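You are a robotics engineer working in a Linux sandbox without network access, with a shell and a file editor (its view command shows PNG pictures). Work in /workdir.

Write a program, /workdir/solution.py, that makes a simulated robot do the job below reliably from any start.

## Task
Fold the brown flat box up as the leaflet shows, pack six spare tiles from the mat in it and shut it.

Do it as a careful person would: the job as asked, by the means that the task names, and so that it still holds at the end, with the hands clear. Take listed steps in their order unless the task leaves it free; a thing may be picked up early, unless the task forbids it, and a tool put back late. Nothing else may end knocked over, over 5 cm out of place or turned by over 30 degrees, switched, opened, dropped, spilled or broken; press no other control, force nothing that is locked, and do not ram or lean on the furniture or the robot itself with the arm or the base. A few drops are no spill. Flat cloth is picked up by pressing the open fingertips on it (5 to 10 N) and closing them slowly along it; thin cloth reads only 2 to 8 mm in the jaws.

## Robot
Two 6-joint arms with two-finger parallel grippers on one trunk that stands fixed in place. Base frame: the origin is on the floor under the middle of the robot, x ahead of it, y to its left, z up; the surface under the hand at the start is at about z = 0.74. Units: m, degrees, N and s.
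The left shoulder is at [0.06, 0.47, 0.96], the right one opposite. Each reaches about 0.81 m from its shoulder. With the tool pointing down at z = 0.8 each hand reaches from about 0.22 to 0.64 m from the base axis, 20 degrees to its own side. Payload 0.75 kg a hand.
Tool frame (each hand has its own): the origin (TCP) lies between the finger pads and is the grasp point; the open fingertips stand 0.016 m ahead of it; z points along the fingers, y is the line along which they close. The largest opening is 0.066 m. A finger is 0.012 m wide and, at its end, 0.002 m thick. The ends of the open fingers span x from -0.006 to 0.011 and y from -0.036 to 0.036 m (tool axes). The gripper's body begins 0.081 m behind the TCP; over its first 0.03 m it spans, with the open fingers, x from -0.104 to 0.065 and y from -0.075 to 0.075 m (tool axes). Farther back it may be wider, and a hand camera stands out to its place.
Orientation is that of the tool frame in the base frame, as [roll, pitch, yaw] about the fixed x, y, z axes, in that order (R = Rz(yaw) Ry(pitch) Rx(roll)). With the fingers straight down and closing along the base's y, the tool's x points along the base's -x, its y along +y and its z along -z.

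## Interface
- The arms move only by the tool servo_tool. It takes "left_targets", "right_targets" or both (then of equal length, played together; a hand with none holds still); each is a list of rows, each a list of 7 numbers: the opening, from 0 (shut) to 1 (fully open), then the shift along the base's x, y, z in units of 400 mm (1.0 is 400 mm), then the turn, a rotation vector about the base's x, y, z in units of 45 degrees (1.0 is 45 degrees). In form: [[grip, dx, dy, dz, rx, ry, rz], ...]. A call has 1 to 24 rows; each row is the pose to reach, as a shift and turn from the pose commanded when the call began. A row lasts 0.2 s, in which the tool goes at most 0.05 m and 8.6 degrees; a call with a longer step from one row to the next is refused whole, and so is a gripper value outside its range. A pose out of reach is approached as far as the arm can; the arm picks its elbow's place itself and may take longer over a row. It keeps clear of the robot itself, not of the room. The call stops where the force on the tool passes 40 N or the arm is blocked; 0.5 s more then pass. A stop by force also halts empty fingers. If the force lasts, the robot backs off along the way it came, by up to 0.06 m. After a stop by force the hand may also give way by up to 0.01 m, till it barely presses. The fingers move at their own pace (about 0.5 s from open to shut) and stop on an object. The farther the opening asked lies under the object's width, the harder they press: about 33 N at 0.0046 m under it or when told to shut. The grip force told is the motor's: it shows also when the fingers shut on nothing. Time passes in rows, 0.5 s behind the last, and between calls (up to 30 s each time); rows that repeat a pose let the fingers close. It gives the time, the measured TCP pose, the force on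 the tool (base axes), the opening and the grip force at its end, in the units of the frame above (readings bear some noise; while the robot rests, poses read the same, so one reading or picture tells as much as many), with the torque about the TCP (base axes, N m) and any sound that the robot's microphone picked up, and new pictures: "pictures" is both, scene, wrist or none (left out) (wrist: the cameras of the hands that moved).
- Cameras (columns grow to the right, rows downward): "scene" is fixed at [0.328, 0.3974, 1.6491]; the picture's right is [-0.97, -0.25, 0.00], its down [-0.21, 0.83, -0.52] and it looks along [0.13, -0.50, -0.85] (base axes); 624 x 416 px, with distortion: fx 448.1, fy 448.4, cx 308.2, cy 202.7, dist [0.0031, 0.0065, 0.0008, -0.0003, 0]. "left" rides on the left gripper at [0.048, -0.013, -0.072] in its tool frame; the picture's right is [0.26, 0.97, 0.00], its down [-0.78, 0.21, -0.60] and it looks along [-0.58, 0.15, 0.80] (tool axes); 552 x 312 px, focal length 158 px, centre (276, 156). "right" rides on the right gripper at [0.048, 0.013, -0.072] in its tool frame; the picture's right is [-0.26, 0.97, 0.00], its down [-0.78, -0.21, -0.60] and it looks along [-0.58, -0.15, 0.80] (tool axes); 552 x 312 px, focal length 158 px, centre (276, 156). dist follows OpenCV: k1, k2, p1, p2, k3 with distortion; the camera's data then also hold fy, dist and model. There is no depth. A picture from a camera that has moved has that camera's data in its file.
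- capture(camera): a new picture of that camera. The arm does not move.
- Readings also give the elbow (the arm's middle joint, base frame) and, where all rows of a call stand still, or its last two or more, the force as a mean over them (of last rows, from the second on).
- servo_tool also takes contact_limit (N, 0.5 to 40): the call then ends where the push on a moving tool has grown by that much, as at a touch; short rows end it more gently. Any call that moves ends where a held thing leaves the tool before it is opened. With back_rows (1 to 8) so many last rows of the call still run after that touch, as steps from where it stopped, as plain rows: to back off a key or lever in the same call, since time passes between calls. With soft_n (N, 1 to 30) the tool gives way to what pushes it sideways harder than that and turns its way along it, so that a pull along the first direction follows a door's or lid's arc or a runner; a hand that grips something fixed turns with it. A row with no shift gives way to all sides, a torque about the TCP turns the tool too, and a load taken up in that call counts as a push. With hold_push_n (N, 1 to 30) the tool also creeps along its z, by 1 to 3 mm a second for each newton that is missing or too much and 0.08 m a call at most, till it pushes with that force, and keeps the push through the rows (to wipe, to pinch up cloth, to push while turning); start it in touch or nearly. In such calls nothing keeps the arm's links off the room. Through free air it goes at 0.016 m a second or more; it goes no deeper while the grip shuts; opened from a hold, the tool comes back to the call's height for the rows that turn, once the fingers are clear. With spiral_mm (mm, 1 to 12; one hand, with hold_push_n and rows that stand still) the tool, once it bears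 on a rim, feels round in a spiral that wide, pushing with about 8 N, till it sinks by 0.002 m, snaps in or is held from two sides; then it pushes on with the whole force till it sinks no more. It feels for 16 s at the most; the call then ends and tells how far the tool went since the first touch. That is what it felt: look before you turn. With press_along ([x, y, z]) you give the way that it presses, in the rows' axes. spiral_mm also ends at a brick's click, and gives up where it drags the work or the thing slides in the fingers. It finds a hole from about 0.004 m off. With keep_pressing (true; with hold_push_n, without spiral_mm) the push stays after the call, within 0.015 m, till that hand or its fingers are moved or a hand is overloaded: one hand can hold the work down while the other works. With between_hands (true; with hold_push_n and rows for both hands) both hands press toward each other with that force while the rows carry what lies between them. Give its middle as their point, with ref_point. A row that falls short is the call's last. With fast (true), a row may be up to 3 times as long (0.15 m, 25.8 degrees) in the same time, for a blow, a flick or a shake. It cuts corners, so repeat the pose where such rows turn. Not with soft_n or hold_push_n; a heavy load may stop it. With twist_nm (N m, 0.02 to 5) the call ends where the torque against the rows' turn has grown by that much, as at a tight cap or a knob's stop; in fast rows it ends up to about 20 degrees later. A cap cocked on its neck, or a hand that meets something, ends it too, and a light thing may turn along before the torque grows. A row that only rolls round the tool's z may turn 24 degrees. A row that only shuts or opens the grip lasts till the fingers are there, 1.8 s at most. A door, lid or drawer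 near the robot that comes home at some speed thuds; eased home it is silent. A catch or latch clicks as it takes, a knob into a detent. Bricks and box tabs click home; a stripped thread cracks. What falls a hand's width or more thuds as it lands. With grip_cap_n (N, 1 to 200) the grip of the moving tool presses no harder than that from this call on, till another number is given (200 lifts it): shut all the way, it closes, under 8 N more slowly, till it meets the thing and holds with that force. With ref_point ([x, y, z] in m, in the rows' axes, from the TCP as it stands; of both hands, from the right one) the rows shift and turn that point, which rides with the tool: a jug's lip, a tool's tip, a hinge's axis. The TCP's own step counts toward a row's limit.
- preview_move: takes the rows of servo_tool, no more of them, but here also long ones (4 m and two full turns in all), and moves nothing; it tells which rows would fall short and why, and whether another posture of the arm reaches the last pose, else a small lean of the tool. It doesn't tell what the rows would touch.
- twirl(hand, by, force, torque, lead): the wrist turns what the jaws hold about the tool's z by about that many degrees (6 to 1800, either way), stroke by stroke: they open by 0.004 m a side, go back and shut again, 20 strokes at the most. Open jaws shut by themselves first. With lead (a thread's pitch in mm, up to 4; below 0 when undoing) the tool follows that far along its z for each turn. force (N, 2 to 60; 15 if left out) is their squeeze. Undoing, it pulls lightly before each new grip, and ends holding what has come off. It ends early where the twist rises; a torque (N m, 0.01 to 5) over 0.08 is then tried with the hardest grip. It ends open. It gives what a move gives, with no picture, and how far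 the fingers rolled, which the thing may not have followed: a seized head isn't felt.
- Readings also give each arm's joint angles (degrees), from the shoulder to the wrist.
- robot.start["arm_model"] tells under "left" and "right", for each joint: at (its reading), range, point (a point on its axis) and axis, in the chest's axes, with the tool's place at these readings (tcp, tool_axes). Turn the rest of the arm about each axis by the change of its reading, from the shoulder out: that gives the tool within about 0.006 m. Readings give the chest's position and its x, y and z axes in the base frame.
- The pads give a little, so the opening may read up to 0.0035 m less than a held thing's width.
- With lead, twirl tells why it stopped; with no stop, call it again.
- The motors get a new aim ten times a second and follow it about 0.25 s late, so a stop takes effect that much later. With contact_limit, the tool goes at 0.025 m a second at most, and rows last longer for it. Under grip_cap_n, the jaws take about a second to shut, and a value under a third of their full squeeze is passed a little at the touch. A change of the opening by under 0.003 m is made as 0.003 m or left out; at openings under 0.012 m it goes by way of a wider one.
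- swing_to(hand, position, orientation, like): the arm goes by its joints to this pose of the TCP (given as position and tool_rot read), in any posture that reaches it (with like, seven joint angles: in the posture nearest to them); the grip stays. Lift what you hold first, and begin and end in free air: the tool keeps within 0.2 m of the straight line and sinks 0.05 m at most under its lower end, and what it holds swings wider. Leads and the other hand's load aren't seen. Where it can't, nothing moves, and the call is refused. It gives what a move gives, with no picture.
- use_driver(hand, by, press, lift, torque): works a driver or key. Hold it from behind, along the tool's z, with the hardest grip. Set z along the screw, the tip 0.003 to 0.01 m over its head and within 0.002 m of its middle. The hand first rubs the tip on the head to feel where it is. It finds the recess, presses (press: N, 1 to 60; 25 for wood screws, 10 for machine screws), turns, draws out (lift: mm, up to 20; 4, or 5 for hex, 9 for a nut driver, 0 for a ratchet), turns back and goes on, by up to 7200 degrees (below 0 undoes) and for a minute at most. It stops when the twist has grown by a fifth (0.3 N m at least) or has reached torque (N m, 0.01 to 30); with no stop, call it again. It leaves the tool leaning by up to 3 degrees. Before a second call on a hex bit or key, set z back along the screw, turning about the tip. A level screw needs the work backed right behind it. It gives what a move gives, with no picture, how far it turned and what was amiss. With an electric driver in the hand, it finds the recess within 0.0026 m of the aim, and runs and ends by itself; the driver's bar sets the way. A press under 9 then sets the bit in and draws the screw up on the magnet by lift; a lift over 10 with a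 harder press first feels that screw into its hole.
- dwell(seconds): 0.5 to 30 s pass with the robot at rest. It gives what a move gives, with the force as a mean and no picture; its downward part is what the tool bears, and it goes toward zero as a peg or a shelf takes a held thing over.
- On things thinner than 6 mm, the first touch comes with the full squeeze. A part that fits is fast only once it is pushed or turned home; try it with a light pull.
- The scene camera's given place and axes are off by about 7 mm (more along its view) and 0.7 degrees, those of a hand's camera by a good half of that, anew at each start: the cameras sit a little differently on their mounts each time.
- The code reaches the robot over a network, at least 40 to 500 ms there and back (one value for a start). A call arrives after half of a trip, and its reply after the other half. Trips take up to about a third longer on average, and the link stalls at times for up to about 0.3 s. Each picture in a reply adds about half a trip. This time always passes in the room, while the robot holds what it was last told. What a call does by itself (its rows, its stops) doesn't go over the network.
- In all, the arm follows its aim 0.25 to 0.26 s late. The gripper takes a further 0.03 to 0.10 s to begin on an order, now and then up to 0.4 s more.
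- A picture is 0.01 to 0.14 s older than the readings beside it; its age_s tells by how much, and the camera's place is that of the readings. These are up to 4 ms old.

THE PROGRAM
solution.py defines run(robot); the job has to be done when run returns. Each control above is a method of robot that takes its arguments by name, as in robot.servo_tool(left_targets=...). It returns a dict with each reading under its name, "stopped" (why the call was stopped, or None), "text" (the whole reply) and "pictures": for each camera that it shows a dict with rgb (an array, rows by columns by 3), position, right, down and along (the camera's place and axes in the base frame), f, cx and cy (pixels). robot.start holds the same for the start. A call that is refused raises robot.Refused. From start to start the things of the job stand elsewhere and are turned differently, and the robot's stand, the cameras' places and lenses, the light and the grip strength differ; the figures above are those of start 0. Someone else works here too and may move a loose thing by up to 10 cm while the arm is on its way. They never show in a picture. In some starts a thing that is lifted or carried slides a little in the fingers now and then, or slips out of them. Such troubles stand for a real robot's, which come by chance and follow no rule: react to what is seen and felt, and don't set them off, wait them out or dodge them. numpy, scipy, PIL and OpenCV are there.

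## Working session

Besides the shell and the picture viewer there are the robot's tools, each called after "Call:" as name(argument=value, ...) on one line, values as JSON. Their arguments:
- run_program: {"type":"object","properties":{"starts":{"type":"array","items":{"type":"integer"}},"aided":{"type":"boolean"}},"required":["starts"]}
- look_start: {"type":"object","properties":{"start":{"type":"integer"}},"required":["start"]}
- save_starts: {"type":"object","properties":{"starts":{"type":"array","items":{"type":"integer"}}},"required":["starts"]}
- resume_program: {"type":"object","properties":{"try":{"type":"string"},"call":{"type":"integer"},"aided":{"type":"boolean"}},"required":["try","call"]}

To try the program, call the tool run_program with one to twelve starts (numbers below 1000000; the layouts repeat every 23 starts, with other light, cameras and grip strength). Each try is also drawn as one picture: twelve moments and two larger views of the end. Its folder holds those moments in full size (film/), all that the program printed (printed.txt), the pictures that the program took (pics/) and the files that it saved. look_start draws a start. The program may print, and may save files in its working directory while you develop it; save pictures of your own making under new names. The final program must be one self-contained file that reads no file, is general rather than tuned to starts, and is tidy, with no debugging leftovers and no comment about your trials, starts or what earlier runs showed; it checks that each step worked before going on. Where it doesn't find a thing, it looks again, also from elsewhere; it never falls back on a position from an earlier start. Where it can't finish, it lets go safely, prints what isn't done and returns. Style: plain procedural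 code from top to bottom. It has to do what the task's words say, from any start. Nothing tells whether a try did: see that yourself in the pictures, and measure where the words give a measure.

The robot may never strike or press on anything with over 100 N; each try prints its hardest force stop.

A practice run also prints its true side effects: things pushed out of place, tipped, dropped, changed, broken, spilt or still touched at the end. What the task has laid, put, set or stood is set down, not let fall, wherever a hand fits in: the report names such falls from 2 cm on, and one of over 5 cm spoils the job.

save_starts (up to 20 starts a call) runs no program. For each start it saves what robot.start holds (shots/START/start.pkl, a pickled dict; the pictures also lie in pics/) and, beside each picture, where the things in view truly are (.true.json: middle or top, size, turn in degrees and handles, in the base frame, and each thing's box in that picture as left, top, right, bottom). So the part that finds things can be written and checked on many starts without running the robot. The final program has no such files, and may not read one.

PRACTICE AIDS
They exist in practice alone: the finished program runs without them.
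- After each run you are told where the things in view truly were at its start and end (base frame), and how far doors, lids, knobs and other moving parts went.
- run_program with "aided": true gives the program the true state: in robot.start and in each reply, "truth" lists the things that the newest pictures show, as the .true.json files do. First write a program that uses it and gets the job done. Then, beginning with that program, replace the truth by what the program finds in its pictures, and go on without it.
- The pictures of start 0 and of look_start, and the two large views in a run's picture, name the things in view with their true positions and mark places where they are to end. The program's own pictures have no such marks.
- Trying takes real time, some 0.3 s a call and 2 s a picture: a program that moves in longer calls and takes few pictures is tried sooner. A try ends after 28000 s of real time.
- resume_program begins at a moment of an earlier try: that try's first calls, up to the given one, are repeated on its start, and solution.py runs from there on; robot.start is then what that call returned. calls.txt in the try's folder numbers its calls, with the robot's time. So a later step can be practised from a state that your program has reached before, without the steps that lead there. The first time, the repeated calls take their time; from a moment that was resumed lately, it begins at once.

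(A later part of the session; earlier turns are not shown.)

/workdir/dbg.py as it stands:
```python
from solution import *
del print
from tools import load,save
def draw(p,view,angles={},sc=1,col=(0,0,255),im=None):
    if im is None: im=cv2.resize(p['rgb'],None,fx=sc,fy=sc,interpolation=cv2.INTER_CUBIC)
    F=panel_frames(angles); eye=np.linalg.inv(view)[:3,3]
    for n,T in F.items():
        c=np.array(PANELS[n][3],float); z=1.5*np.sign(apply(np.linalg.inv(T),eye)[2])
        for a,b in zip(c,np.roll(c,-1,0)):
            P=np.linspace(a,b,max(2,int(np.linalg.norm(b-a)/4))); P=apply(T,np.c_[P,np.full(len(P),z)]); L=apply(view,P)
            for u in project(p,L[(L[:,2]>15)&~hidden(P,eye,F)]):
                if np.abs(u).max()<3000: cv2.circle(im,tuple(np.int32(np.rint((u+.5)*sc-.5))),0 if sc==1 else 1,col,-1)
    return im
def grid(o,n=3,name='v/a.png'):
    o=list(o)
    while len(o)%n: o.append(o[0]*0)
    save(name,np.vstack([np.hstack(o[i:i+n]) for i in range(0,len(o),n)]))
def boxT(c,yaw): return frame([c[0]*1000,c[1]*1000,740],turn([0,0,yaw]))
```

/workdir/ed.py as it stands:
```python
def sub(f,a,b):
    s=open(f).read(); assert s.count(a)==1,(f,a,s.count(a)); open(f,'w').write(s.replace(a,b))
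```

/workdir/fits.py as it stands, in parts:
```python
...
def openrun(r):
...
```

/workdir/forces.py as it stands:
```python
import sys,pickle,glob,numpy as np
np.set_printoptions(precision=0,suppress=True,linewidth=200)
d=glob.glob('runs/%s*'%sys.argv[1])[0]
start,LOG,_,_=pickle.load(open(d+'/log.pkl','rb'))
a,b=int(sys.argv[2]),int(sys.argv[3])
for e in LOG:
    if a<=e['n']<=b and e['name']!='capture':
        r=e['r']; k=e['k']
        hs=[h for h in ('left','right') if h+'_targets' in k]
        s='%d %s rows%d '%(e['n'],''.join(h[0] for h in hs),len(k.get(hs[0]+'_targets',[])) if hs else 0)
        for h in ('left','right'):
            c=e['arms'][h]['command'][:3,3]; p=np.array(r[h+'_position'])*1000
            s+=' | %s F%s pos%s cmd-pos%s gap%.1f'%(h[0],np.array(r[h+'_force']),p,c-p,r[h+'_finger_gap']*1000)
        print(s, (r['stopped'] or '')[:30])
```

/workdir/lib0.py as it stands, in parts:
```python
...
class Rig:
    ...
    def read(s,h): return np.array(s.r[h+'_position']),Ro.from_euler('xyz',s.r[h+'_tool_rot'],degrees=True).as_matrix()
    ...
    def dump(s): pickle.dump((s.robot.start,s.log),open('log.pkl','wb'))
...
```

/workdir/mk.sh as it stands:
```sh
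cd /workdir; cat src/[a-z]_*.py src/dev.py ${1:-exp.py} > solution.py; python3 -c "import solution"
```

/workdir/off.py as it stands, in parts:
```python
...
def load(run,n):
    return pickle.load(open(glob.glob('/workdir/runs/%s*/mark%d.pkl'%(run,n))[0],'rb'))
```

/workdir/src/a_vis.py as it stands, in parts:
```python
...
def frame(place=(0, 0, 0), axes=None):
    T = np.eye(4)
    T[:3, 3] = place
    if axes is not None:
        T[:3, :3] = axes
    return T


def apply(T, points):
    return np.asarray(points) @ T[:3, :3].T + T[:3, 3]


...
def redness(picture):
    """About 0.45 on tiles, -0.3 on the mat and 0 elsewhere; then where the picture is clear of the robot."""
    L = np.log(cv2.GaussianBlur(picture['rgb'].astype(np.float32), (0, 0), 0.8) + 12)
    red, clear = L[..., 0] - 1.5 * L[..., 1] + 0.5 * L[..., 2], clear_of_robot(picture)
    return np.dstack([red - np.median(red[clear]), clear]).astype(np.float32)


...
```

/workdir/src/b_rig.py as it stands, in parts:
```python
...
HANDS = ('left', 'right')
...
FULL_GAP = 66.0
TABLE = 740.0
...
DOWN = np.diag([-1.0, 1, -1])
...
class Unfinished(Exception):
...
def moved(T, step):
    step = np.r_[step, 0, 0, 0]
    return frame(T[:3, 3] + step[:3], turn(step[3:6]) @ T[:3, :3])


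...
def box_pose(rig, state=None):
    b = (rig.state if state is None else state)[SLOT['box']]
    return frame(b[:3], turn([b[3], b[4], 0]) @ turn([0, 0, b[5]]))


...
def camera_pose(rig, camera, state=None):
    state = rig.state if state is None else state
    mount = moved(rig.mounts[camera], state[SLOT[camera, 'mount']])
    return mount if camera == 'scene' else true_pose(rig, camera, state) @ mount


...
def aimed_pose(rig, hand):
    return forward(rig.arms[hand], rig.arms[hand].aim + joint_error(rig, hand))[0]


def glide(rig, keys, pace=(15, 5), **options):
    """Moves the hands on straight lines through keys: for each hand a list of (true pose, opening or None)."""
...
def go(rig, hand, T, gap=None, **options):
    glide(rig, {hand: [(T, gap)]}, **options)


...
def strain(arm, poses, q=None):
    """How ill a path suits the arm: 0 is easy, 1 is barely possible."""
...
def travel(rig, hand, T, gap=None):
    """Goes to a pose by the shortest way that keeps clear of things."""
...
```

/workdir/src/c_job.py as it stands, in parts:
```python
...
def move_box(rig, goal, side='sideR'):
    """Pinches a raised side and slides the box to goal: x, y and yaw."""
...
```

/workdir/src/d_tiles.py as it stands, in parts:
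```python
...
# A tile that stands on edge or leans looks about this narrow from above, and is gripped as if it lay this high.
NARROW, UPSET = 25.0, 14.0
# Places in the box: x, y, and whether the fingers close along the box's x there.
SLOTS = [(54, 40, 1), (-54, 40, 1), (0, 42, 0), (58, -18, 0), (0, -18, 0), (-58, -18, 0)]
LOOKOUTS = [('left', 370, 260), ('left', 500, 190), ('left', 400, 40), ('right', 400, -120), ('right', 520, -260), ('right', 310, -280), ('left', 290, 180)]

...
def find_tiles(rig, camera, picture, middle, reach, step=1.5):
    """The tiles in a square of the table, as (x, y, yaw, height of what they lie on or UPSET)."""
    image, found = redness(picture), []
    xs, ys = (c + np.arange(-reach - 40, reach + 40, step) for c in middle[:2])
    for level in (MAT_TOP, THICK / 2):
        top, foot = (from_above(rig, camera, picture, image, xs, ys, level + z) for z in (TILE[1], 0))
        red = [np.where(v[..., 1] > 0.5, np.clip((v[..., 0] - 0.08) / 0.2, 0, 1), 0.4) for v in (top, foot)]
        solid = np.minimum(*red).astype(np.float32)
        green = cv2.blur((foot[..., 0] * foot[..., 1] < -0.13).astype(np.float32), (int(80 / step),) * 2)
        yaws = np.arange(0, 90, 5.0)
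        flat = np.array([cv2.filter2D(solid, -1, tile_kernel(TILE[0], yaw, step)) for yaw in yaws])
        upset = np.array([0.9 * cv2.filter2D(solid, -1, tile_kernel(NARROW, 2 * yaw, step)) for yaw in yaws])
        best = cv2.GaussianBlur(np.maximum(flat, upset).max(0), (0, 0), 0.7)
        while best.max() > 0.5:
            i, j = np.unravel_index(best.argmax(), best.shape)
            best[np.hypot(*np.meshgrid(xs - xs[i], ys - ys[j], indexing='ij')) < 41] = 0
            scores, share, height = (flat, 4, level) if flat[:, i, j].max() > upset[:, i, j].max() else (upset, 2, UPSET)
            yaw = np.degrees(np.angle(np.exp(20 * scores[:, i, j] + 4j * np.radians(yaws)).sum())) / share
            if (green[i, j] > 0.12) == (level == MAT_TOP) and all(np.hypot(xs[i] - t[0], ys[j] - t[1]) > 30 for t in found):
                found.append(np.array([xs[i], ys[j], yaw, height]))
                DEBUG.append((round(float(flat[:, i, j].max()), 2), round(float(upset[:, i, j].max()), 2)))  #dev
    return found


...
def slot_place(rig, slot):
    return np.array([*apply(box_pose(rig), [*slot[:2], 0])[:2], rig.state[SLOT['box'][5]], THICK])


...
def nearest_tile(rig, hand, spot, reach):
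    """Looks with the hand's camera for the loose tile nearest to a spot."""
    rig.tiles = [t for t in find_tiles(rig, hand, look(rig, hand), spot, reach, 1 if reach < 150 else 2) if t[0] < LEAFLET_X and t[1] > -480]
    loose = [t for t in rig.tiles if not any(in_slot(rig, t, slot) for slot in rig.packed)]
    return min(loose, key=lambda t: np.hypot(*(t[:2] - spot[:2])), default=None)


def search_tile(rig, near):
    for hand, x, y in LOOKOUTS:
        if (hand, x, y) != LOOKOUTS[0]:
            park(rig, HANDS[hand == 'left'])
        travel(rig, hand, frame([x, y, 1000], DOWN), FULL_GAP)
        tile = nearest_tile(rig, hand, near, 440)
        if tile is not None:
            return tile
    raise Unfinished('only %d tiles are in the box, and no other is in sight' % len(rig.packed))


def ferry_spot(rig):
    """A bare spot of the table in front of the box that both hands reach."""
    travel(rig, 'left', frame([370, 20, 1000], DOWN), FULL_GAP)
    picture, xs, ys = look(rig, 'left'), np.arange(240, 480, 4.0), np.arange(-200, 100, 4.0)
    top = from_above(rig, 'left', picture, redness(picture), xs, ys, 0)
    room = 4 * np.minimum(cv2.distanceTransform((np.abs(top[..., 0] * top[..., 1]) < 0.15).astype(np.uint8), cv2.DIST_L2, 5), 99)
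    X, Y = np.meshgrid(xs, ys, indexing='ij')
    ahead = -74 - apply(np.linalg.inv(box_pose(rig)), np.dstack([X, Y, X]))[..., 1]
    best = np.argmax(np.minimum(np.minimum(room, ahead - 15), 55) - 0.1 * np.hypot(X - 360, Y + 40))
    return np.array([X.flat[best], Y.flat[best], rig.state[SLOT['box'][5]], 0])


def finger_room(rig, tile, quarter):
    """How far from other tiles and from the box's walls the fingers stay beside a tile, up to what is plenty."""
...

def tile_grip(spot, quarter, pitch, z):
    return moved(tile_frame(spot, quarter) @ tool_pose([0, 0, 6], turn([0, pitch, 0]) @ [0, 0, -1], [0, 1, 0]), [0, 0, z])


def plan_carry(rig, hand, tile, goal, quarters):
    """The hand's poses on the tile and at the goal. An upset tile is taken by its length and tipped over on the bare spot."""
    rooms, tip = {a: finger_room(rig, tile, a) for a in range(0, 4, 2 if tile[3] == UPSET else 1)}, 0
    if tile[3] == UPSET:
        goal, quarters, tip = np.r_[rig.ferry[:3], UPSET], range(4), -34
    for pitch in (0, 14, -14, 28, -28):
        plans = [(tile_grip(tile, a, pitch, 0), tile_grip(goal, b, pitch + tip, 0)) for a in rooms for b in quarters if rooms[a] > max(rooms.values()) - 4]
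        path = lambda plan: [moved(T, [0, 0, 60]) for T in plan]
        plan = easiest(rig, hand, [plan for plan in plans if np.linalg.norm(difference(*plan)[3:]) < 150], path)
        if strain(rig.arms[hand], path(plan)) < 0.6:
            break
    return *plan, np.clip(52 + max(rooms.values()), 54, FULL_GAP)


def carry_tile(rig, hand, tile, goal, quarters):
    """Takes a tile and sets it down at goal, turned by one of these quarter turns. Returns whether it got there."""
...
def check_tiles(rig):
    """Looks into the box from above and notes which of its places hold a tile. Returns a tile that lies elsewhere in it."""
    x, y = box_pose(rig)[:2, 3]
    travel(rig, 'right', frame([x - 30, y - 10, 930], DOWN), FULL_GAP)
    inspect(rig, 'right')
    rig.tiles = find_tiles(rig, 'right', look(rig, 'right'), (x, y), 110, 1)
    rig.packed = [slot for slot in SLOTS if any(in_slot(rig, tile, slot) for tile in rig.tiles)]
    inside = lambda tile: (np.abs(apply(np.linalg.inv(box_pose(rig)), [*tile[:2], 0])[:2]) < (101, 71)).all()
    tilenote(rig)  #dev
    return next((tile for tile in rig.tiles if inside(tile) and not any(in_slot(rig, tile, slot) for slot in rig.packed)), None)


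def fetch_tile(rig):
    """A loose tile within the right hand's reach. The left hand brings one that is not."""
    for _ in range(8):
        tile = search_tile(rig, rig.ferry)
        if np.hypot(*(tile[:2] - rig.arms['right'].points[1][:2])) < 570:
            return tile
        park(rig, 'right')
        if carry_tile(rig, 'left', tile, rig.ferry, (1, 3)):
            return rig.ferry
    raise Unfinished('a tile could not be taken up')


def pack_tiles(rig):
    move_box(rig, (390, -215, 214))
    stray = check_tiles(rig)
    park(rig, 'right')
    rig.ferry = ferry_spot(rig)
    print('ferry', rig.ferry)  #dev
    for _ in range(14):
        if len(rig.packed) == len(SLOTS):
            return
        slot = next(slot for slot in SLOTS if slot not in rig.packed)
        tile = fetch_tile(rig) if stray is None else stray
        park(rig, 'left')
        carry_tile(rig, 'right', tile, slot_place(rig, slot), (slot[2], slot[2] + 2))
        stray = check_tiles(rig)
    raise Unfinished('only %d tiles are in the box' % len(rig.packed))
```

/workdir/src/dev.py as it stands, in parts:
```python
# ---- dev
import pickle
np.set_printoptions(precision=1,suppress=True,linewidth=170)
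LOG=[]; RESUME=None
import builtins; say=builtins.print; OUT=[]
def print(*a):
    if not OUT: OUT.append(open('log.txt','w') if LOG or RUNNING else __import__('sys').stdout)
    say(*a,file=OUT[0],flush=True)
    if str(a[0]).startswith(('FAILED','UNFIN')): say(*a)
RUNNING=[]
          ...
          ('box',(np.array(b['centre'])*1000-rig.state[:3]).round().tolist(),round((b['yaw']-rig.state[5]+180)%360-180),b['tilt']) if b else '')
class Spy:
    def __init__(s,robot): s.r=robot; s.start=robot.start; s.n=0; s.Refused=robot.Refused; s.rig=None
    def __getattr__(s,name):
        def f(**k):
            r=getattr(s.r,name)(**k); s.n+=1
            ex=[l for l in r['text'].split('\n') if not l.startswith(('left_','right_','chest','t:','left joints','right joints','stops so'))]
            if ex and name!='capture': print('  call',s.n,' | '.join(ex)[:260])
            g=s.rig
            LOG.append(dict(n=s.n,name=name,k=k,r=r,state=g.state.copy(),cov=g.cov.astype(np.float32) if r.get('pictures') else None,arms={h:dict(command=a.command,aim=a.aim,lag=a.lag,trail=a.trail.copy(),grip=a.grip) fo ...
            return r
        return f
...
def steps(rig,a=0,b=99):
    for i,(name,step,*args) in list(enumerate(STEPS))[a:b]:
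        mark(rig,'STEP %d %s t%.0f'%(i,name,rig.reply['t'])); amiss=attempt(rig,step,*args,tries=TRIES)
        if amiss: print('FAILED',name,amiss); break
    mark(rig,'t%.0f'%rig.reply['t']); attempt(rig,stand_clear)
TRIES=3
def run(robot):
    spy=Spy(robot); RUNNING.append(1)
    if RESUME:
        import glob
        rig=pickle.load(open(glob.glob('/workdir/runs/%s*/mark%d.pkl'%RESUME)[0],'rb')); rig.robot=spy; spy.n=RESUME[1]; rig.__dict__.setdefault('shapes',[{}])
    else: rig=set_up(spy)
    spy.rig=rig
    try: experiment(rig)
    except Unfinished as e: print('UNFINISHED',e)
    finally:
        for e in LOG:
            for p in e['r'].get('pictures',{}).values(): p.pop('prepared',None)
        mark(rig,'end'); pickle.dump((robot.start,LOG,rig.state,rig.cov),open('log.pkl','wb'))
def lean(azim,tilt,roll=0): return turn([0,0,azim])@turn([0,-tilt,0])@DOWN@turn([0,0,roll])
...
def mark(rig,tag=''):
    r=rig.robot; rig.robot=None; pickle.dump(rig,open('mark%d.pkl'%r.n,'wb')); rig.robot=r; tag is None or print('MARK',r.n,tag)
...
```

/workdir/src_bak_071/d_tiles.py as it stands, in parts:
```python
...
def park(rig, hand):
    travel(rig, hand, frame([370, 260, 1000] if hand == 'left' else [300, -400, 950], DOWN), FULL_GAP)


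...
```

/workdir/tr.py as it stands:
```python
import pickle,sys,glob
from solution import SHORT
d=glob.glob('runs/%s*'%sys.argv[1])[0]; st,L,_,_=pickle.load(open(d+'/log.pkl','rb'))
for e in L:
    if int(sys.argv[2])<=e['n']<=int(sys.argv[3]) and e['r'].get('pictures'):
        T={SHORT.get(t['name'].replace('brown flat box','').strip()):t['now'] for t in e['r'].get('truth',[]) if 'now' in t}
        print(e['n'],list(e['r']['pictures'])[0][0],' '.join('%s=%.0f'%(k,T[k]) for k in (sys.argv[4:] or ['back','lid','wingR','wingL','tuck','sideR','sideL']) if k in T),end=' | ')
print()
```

```bash
cd /workdir; python3 fits.py 092 769 775 917 929
```

```text
(no output)
```

View /workdir/v/a.png

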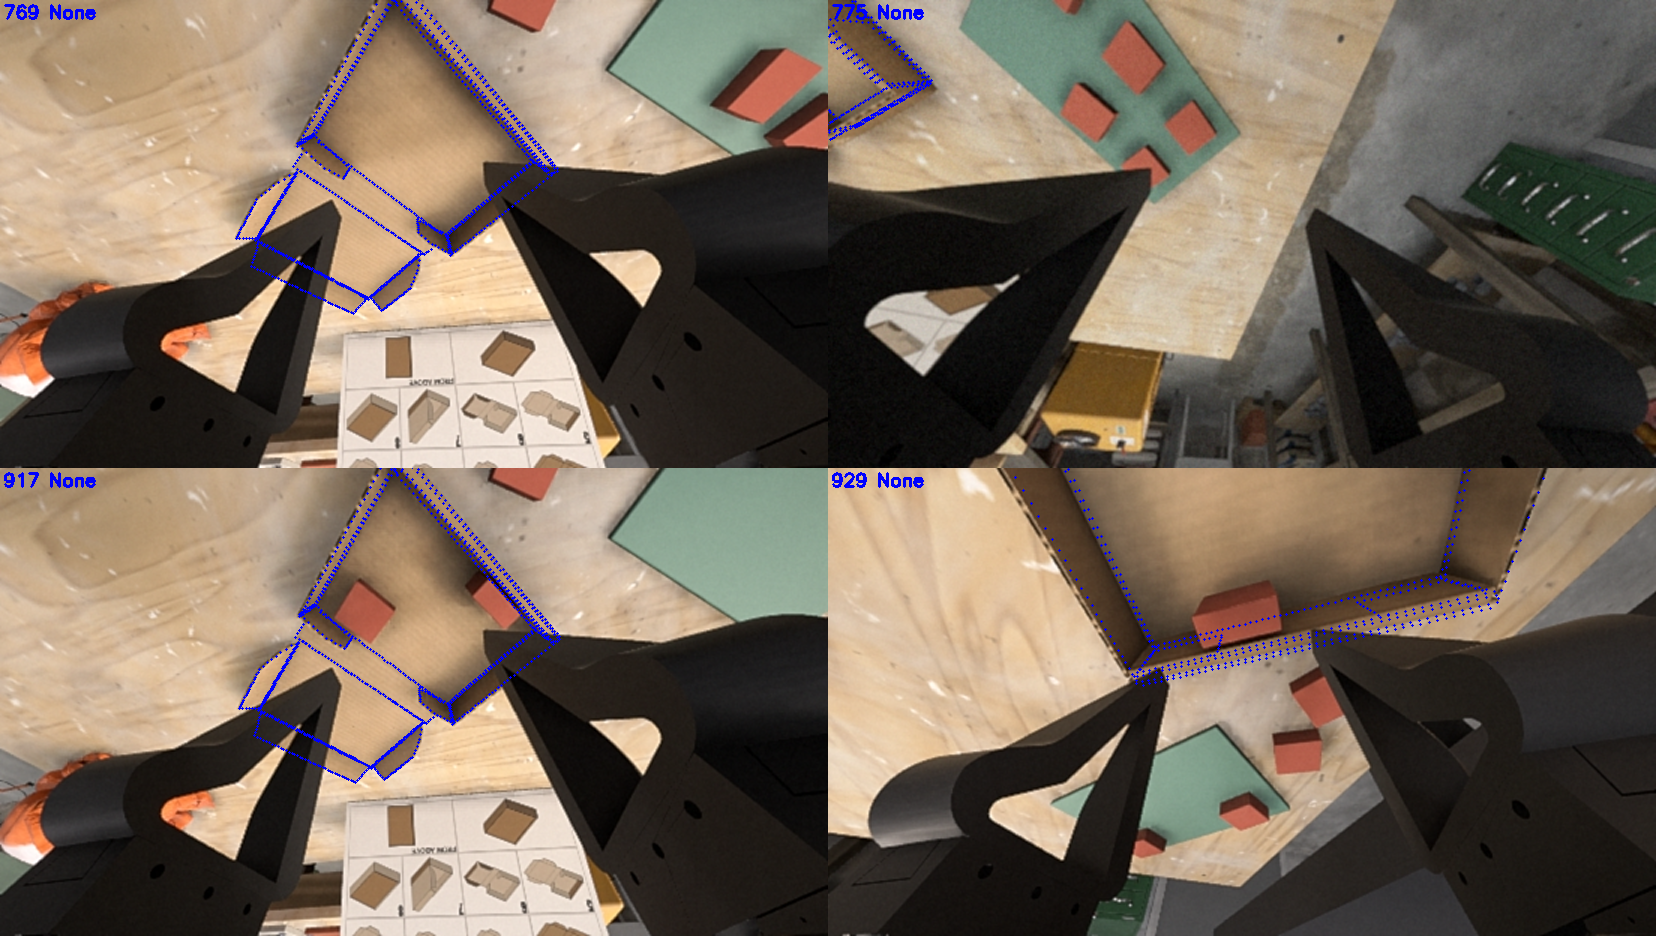

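```bash
cd /workdir; ls -l --time-style=full-iso runs/092*/ | awk '{print $7,$9}' | cut -c1-8,19- | sort | head -20; ls -l --time-style=full-iso runs/091_start49/ | awk '{print $7,$9}' | cut -c1-8,19- | sort | sed -n '1p;10p;20p;30p;40p;$p'; sed -n '1,3p;915,919p' runs/092*/calls.txt | cut -c1-150; wc -l runs/092*/calls.txt
```

```text
 
00:00:00 calls.txt
00:00:00 film.png
17:18:01 solution.py
17:50:09 mark707.pkl
17:50:32 mark718.pkl
17:50:40 mark723.pkl
17:52:16 mark769.pkl
17:54:37 mark826.pkl
17:56:04 mark870.pkl
17:57:35 mark917.pkl
17:58:33 mark947.pkl
17:59:45 mark977.pkl
18:00:49 mark1012.pkl
18:00:56 mark1016.pkl
18:02:00 mark1045.pkl
18:03:02 mark1074.pkl
18:04:10 mark1103.pkl
18:05:35 mark1136.pkl
18:05:43 mark1140.pkl
 
16:26:28 mark88.pkl
16:33:48 mark249.pkl
16:39:39 mark388.pkl
16:42:25 mark466.pkl
17:05:33 film
1 2.4 s servo_tool
2 3.3 s servo_tool
3 4.2 s servo_tool
915 1645.5 s servo_tool
916 1645.7 s capture
917 1646.2 s capture
918 1649.0 s servo_tool
919 1649.8 s servo_tool
1248 runs/092_start49/calls.txt
```

```bash
cd /workdir; for d in runs/091_* runs/090_*; do echo $d $(ls -l --time-style=full-iso $d/*.pkl | awk '{print $7}' | cut -c1-8 | sort | sed -n '1p;$p'); done; uptime; free -g | head -2; df -h /workdir | tail -1; du -sh runs
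```

```text
runs/091_start48 16:22:38 17:07:39
runs/091_start49 16:22:38 17:04:47
runs/091_start77 16:22:39 17:09:28
runs/090_start47 14:57:48 15:48:12
runs/090_start54 14:57:48 15:16:25
runs/090_start59 14:57:48 15:45:20
 18:11:51 up 19:24,  0 users,  load average: 0.02, 0.04, 0.00
               total        used        free      shared  buff/cache   available
Mem:               3           0           3           0           0           3
/dev/vda        252G  6.4G   75G   8% /
4.8G	runs
```

```bash
cd /workdir; grep -l "log.pkl" *.py | tr '\n' ' '; grep -n "log.pkl" tools.py off.py tr.py forces.py fits.py; python3 - <<'EOF'
from ed import *
f='src/d_tiles.py'
sub(f,'NARROW, UPSET = 25.0, 14.0','NARROW, UPSET = 25.0, 19.0')
sub(f,'''                found.append(np.array([xs[i], ys[j], yaw, height]))
''','''                nearer = (height == UPSET) * (eye[:2] - (xs[i], ys[j])) * 13 / (eye[2] - TABLE - 32)
                found.append(np.array([*(xs[i], ys[j]) + nearer, yaw, height]))
''')
sub(f,"    image, found = redness(picture), []\n","    image, eye, found = redness(picture), camera_pose(rig, camera)[:3, 3], []\n")
sub(f,'''    rooms, tip = {a: finger_room(rig, tile, a) for a in range(0, 4, 2 if tile[3] == UPSET else 1)}, 0
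    if tile[3] == UPSET:
        goal, quarters, tip = np.r_[rig.ferry[:3], UPSET], range(4), -34
''','''    rooms, tip = {a: finger_room(rig, tile, a) for a in range(4)}, 0
    if tile[3] == UPSET:
        tile, goal, rooms, quarters, tip = off_walls(rig, tile), np.r_[rig.ferry[:3], UPSET], {0: 9, 2: 9}, range(4), -34
''')
sub(f,'''def tile_grip(''','''def in_box(rig, tile):
    return apply(np.linalg.inv(box_pose(rig)), [*tile[:2], TABLE])[:2]


def inside(rig, tile):
    return (np.abs(in_box(rig, tile)) < (101, 70)).all()


def off_walls(rig, tile):
    """The spot nearest to a tile at which a finger clears the front wall and the sides."""
    x, y = in_box(rig, tile)
    if inside(rig, tile):
        x, y = np.clip(x, -83, 83), max(y, -47)
    elif abs(x) < 101 and y < 0:
        y = min(y, -92)
    elif abs(y) < 74:
        x = np.sign(x) * max(abs(x), 120)
    return np.r_[apply(box_pose(rig), [x, y, 0])[:2], tile[2:]]


def tile_grip(''')
sub(f,'''    inside = lambda tile: (np.abs(apply(np.linalg.inv(box_pose(rig)), [*tile[:2], 0])[:2]) < (101, 71)).all()
''','')
sub(f,'if inside(tile) and','if inside(rig, tile) and')
f='src/dev.py'
sub(f,"            LOG.append(dict(","            flush()\n            LOG.append(dict(")
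sub(f,"class Spy:","""def flush():
    while LOG:
        e=LOG.pop(0)
        for p in e['r'].get('pictures',{}).values(): p.pop('prepared',None)
        pickle.dump(e,RUNNING[0]); RUNNING[0].flush()
class Spy:""")
sub(f,"RUNNING.append(1)","RUNNING.append(open('log.pkl','wb')); pickle.dump(robot.start,RUNNING[0])")
sub(f,"""        for e in LOG:
            for p in e['r'].get('pictures',{}).values(): p.pop('prepared',None)
        mark(rig,'end'); pickle.dump((robot.start,LOG,rig.state,rig.cov),open('log.pkl','wb'))""","        mark(rig,'end'); flush()")
open('logio.py','w').write('''import pickle
def load_log(d):
    f=open(d+'/log.pkl','rb'); st=pickle.load(f); L=[]
    if isinstance(st,tuple): return st
    try:
        while 1: L.append(pickle.load(f))
    except Exception: return st,L,None,None
''')
import re
for f in ('fits.py','forces.py','tr.py','off.py'):
    s=open(f).read(); t=re.sub(r"pickle\.load\(open\(([^,]*?)\+'/log\.pkl','rb'\)\)",r"load_log(\1)",s); print(f,s!=t); open(f,'w').write('from logio import *\n'+t)
EOF
cat > exp.py <<'EOF'
RESUME=('091_start49',707); TRIES=5
PLAN=[(-30,-62),None,(20,-72),None,'stop']
def SABOTAGE(rig,hand,pick,lay):
    if hand=='left' or not PLAN or lay[2,3]>TABLE+32: return
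    s=PLAN.pop(0); print('SABOTAGE',s)
    if s is None: return
    if s=='stop': raise SystemError
    T=lay.copy(); T[:2,3]=apply(box_pose(rig),[*s,0])[:2]
    glide(rig,{hand:[(moved(U,[0,0,55]),0) for U in (pick,T)]})
    rig.carrying=False
    go(rig,hand,aimed_pose(rig,hand),66,rest=3); go(rig,hand,moved(aimed_pose(rig,hand),[0,0,40]))
    raise Unfinished('sabotage')
def experiment(rig):
    try: steps(rig,12,13)
    except SystemError: pass
EOF
sh mk.sh; grep -n "load_log" off.py tr.py
```

```text
fits.py forces.py lib0.py solution.py t6.py t7.py tr.py tr.py:3:d=glob.glob('runs/%s*'%sys.argv[1])[0]; st,L,_,_=pickle.load(open(d+'/log.pkl','rb'))
forces.py:4:start,LOG,_,_=pickle.load(open(d+'/log.pkl','rb'))
fits.py:6:    st,L,s,c=pickle.load(open(run+'/log.pkl','rb'))
fits.py True
forces.py True
tr.py True
off.py False
tr.py:4:d=glob.glob('runs/%s*'%sys.argv[1])[0]; st,L,_,_=load_log(d)
```

Call:
resume_program(try="091_start49", call=707, aided=true)

```text
start 49: the program ran to its end; ended at 1659 s after 225 calls; force stops 0; side effects: boxed tile is still touched; spare tile was let fall 3 cm into its place; picture: runs/093_start49/film.png
truly, at the start (base frame, m): brown flat box middle [0.39, -0.268, 0.741], turned -178.0 degrees; spare tile middle [0.467, 0.156, 0.757], turned -43.0 degrees; brown flat box inside top [0.39, -0.27, 0.743], turned -178.0 degrees; spare tile middle [0.296, 0.074, 0.757], turned -34.0 degrees; spare tile middle [0.415, 0.089, 0.757], turned -31.0 degrees; spare tile middle [0.362, 0.023, 0.757], turned -44.0 degrees; spare tile middle [0.349, 0.141, 0.757], turned -36.0 degrees; spare tile middle [0.401, 0.208, 0.757], turned -41.0 degrees; mat middle [0.382, 0.115, 0.744], turned -38.0 degrees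; brown flat box right front ear middle [0.263, -0.176, 0.741], turned to -0.0 degrees (shut 90.0, open 0.0); brown flat box front wall middle [0.386, -0.173, 0.741], turned to -0.0 degrees (shut 90.0, open 0.0); brown flat box wall top middle [0.385, -0.148, 0.741], turned to -0.0 degrees (shut 90.0, open 0.0); brown flat box inner wall middle [0.384, -0.124, 0.741], turned to 0.0 degrees (shut 90.0, open 0.0); brown flat box right side middle [0.267, -0.274, 0.741], turned to 0.0 degrees (shut 90.0, open 0.0); brown flat box left front ear middle [0.508, -0.165, 0.741], turned to -0.0 degrees (shut 90.0, open 0.0); brown flat box right back ear middle [0.271, -0.369, 0.741], turned to 0.0 degrees (shut 90.0, open 0.0)
truly, at the end (base frame, m): brown flat box middle [0.395, -0.214, 0.741], turned -146.0 degrees; spare tile middle [0.369, -0.276, 0.752], turned 126.0 degrees; brown flat box inside top [0.396, -0.216, 0.743], turned -146.0 degrees; spare tile middle [0.363, -0.13, 0.762], turned 38.0 degrees; spare tile middle [0.336, -0.07, 0.762], turned 84.0 degrees; spare tile middle [0.46, -0.216, 0.752], turned 124.0 degrees; spare tile middle [0.275, -0.038, 0.749], turned -55.0 degrees; spare tile middle [0.296, 0.075, 0.757], turned -34.0 degrees; brown flat box front wall middle [0.354, -0.152, 0.763], turned to 89.3 degrees (shut 90.0, open 0.0); brown flat box wall top middle [0.355, -0.155, 0.785], turned to 84.2 degrees (shut 90.0, open 0.0); brown flat box inner wall middle [0.357, -0.158, 0.764], turned to 94.8 degrees (shut 90.0, open 0.0); mat middle [0.381, 0.115, 0.744], turned -38.0 degrees; brown flat box right side middle [0.311, -0.271, 0.763], turned to 88.9 degrees (shut 90.0, open 0.0); brown flat box left side middle [0.48, -0.157, 0.763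], turned to 88.8 degrees (shut 90.0, open 0.0); brown flat box right back ear middle [0.372, -0.319, 0.763], turned to 82.9 degrees (shut 90.0, open 0.0); brown flat box left back ear middle [0.501, -0.232, 0.763], turned to 82.5 degrees (shut 90.0, open 0.0)
truly, parts that move: brown flat box right front ear turns from 90 (shut) to 0 (open) degrees: -0 at the start, -0 to -0 on the way, -0 at the end; brown flat box front wall turns from 90 (shut) to 0 (open) degrees: -0 at the start, -0 to 89.3 on the way, 89.3 at the end; brown flat box wall top turns from 90 (shut) to 0 (open) degrees: -0 at the start, -0 to 84.2 on the way, 84.2 at the end; brown flat box inner wall turns from 90 (shut) to 0 (open) degrees: 0 at the start, 0 to 94.9 on the way, 94.8 at the end; brown flat box right side turns from 90 (shut) to 0 (open) degrees: 0 at the start, 0 to 88.9 on the way, 88.9 at the end; brown flat box left front ear turns from 90 (shut) to 0 (open) degrees: -0 at the start, -0 to -0 on the way, -0 at the end; brown flat box right back ear turns from 90 (shut) to 0 (open) degrees: 0 at the start, 0 to 82.9 on the way, 82.9 at the end; brown flat box right lid wing turns from 90 (shut) to 0 (open) degrees: 63 at the start, 63 to 63 on the way, 63 at the end
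```

```bash
cd /workdir; grep -v -E "ferry" runs/093*/log.txt | sed -E 's/ tip \[.*//; s/, /,/g' | cut -c1-200
```

```text
MARK 707 STEP 12 packing the tiles t1245
718 t1264 moved F [ 1  1 -3] gap 61.6/0
723  slot  0 seen [] true []
737 t1298 gripped F [0 1 5] gap 44.5/22
   tile [360.   22.  -45.1   8. ]
741 t1304 lowered F [1 0 3] gap 44.5/22
750 t1323 gripped F [3 1 4] gap 44.5/23
   tile [ 324.   -72.  -145.6    1.5]
SABOTAGE (-30,-62)
MISHAP 753 sabotage
765  slot  0 seen [(-42,-68)] true [(-30,-66,56,7)]
776 t1370 gripped F [-2 -1  4] gap 36.5/22
   tile [ 378.8 -137.5   33.7    1.5]
782  slot  0 seen [(-34,-105,'U')] true [(-31,-100,22,90)]
794 t1395 gripped F [-2  0  9] gap 44.5/23
   tile [ 362.9 -113.8  -53.8   19. ]
797 t1401 lowered F [7 4 4] gap 44.5/22
802  slot  0 seen [(-17,-156,'U')] true []
813 t1426 gripped F [ 1 -4  3] gap 44.5/23
   tile [414.   89.  -31.3   8. ]
817 t1435 lowered F [ -2 -10  13] gap 44.5/23
826 t1454 gripped F [-3 -1  7] gap 44.5/23
   tile [ 320.   -62.  -147.6    1.5]
SABOTAGE None
829 t1461 lowered F [ 6  1 19] gap 44.5/23
834  slot  1 seen [(56,38),(-19,-144)] true [(52,39,12,180)]
844 t1485 gripped F [2 0 4] gap 44.5/23
   tile [348.  140.  -37.1   8. ]
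847 t1492 lowered F [ 0 -4 18] gap 44.5/23
856 t1510 gripped F [4 2 6] gap 44.5/22
   tile [ 332.   -87.  -145.3    1.5]
SABOTAGE (20,-72)
MISHAP 859 sabotage
873  slot  1 seen [(55,38),(-28,-89,'U'),(-30,-151,'U')] true [(53,38,12,180),(-24,-86,22,90)]
889 t1566 gripped F [-1  2  8] gap 44.5/22
   tile [466.8 155.9 -43.3   8. ]
892 t1574 lowered F [-1 -5  8] gap 44.5/22
904 t1602 gripped F [1 0 6] gap 44.5/22
   tile [ 276.   -38.  -146.5    1.5]
SABOTAGE None
908 t1610 lowered F [ 1  1 10] gap 44.5/22
913  slot  2 seen [(55,38),(-56,40),(-27,-89,'U'),(-29,-150,'U')] true [(53,39,12,180),(-24,-85,22,90),(-56,41,12,0)]
921 t1633 gripped F [-1  1  6] gap 44.5/22
   tile [402. 207. -42.   8.]
924 t1640 lowered F [-1 -1  8] gap 44.5/22
932 t1659 gripped F [0 1 5] gap 44.5/22
   tile [ 276.   -39.  -145.7    1.5]
SABOTAGE stop
MARK 932 end
```

```bash
cd /workdir; python3 - <<'EOF'
from ed import *
f='src/d_tiles.py'
s=open(f).read()
a=s.index('def fetch_tile')
s=s[:a]+'''def pack_tiles(rig):
    """The left hand brings each tile from the mat to where the right hand reaches it; the right hand lays it in the box."""
    move_box(rig, (390, -215, 214))
    stray = check_tiles(rig)
    for _ in range(20):
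        if len(rig.packed) == len(SLOTS):
            return
        slot = next(slot for slot in SLOTS if slot not in rig.packed)
        park(rig, 'right')
        rig.ferry = ferry_spot(rig)
        print('ferry', rig.ferry)  #dev
        tile = search_tile(rig) if stray is None else stray
        if np.hypot(*(tile[:2] - rig.arms['right'].points[1][:2])) > 570:
            park(rig, 'right')
            if not carry_tile(rig, 'left', tile, rig.ferry, (1, 3)):
                continue
            tile = rig.ferry
        park(rig, 'left')
        carry_tile(rig, 'right', tile, slot_place(rig, slot), (slot[2], slot[2] + 2))
        stray = check_tiles(rig)
    raise Unfinished('only %d tiles are in the box' % len(rig.packed))
'''
open(f,'w').write(s)
sub(f,"LOOKOUTS = [('left', 370, 260), ('left', 500, 190), ('left', 400, 40), ('right', 400, -120), ('right', 520, -260), ('right', 310, -280), ('left', 290, 180)]",
      "LOOKOUTS = [('left', 320, 10), ('left', 370, 260), ('left', 500, 190), ('left', 440, 40), ('left', 290, 180), ('right', 400, -120), ('right', 520, -260), ('right', 290, -240)]")
sub(f,'''def search_tile(rig, near):
    for hand, x, y in LOOKOUTS:
        if (hand, x, y) != LOOKOUTS[0]:
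            park(rig, HANDS[hand == 'left'])
        travel(rig, hand, frame([x, y, 1000], DOWN), FULL_GAP)
        tile = nearest_tile(rig, hand, near, 440)
''','''def look_out(rig, hand, x, y):
    park(rig, HANDS[hand == 'left'])
    travel(rig, hand, frame([x, y, 1000], DOWN), FULL_GAP)


def search_tile(rig):
    for hand, x, y in LOOKOUTS:
        look_out(rig, hand, x, y)
        tile = nearest_tile(rig, hand, rig.ferry, 440)
''')
sub(f,"    travel(rig, 'left', frame([370, 20, 1000], DOWN), FULL_GAP)\n","    look_out(rig, *LOOKOUTS[0])\n")
sub(f,"        park(rig, 'right')\n        rig.ferry","        rig.ferry")
sub(f,"max(y, -47)","max(y, -49)")
sub(f,"min(y, -92)","min(y, -90)")
sub(f,"np.clip(x, -83, 83)","np.clip(x, -85, 85)")
sub(f,"max(abs(x), 120)","max(abs(x), 118)")
EOF
cat > exp.py <<'EOF'
import os
START=int(os.getcwd().split('start')[-1]) if 'start' in os.getcwd() else 0
TRIES=6
PLAN={0:[],1:[None,(-10,-60),None,None,(20,-78),None],2:[None,None,None,(10,-52),None,(40,5),None],3:[]}[START%4]
def SABOTAGE(rig,hand,pick,lay):
    if hand=='left' or not PLAN or lay[2,3]>TABLE+32: return
    s=PLAN.pop(0); print('SABOTAGE',s)
    if s is None: return
    T=lay.copy(); T[:2,3]=apply(box_pose(rig),[*s,0])[:2]
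    glide(rig,{hand:[(moved(U,[0,0,55]),0) for U in (pick,T)]})
    rig.carrying=False
    go(rig,hand,aimed_pose(rig,hand),66,rest=3); go(rig,hand,moved(aimed_pose(rig,hand),[0,0,40]))
    raise Unfinished('sabotage')
def experiment(rig):
    steps(rig)
EOF
sh mk.sh; python3 - <<'EOF'
import sys; sys.path.insert(0,'/workdir')
from fits import *
rig,L=openrun('093')
for h,x,y in LOOKOUTS: print(h,x,y,round(strain(rig.arms[h],[frame([x,y,1000],DOWN)]),2))
print([(s,s%23,s%4) for s in (50,56,57,58,60,61,62,63,64,65,66,67,68,69)])
EOF
```

```text
left 320 10 0.21
left 370 260 0.13
left 500 190 0.2
left 440 40 15.87
left 290 180 0.13
right 400 -120 0.17
right 520 -260 0.18
right 290 -240 0.12
[(50, 4, 2), (56, 10, 0), (57, 11, 1), (58, 12, 2), (60, 14, 0), (61, 15, 1), (62, 16, 2), (63, 17, 3), (64, 18, 0), (65, 19, 1), (66, 20, 2), (67, 21, 3), (68, 22, 0), (69, 0, 1)]
```

```bash
cd /workdir; sed -i "s/('left', 440, 40)/('left', 400, 40)/" src/d_tiles.py; sh mk.sh; rm -rf runs/0[0-6]*/log.pkl runs/0[0-6]*/pics; du -sh runs
```

```text
3.9G	runs
```

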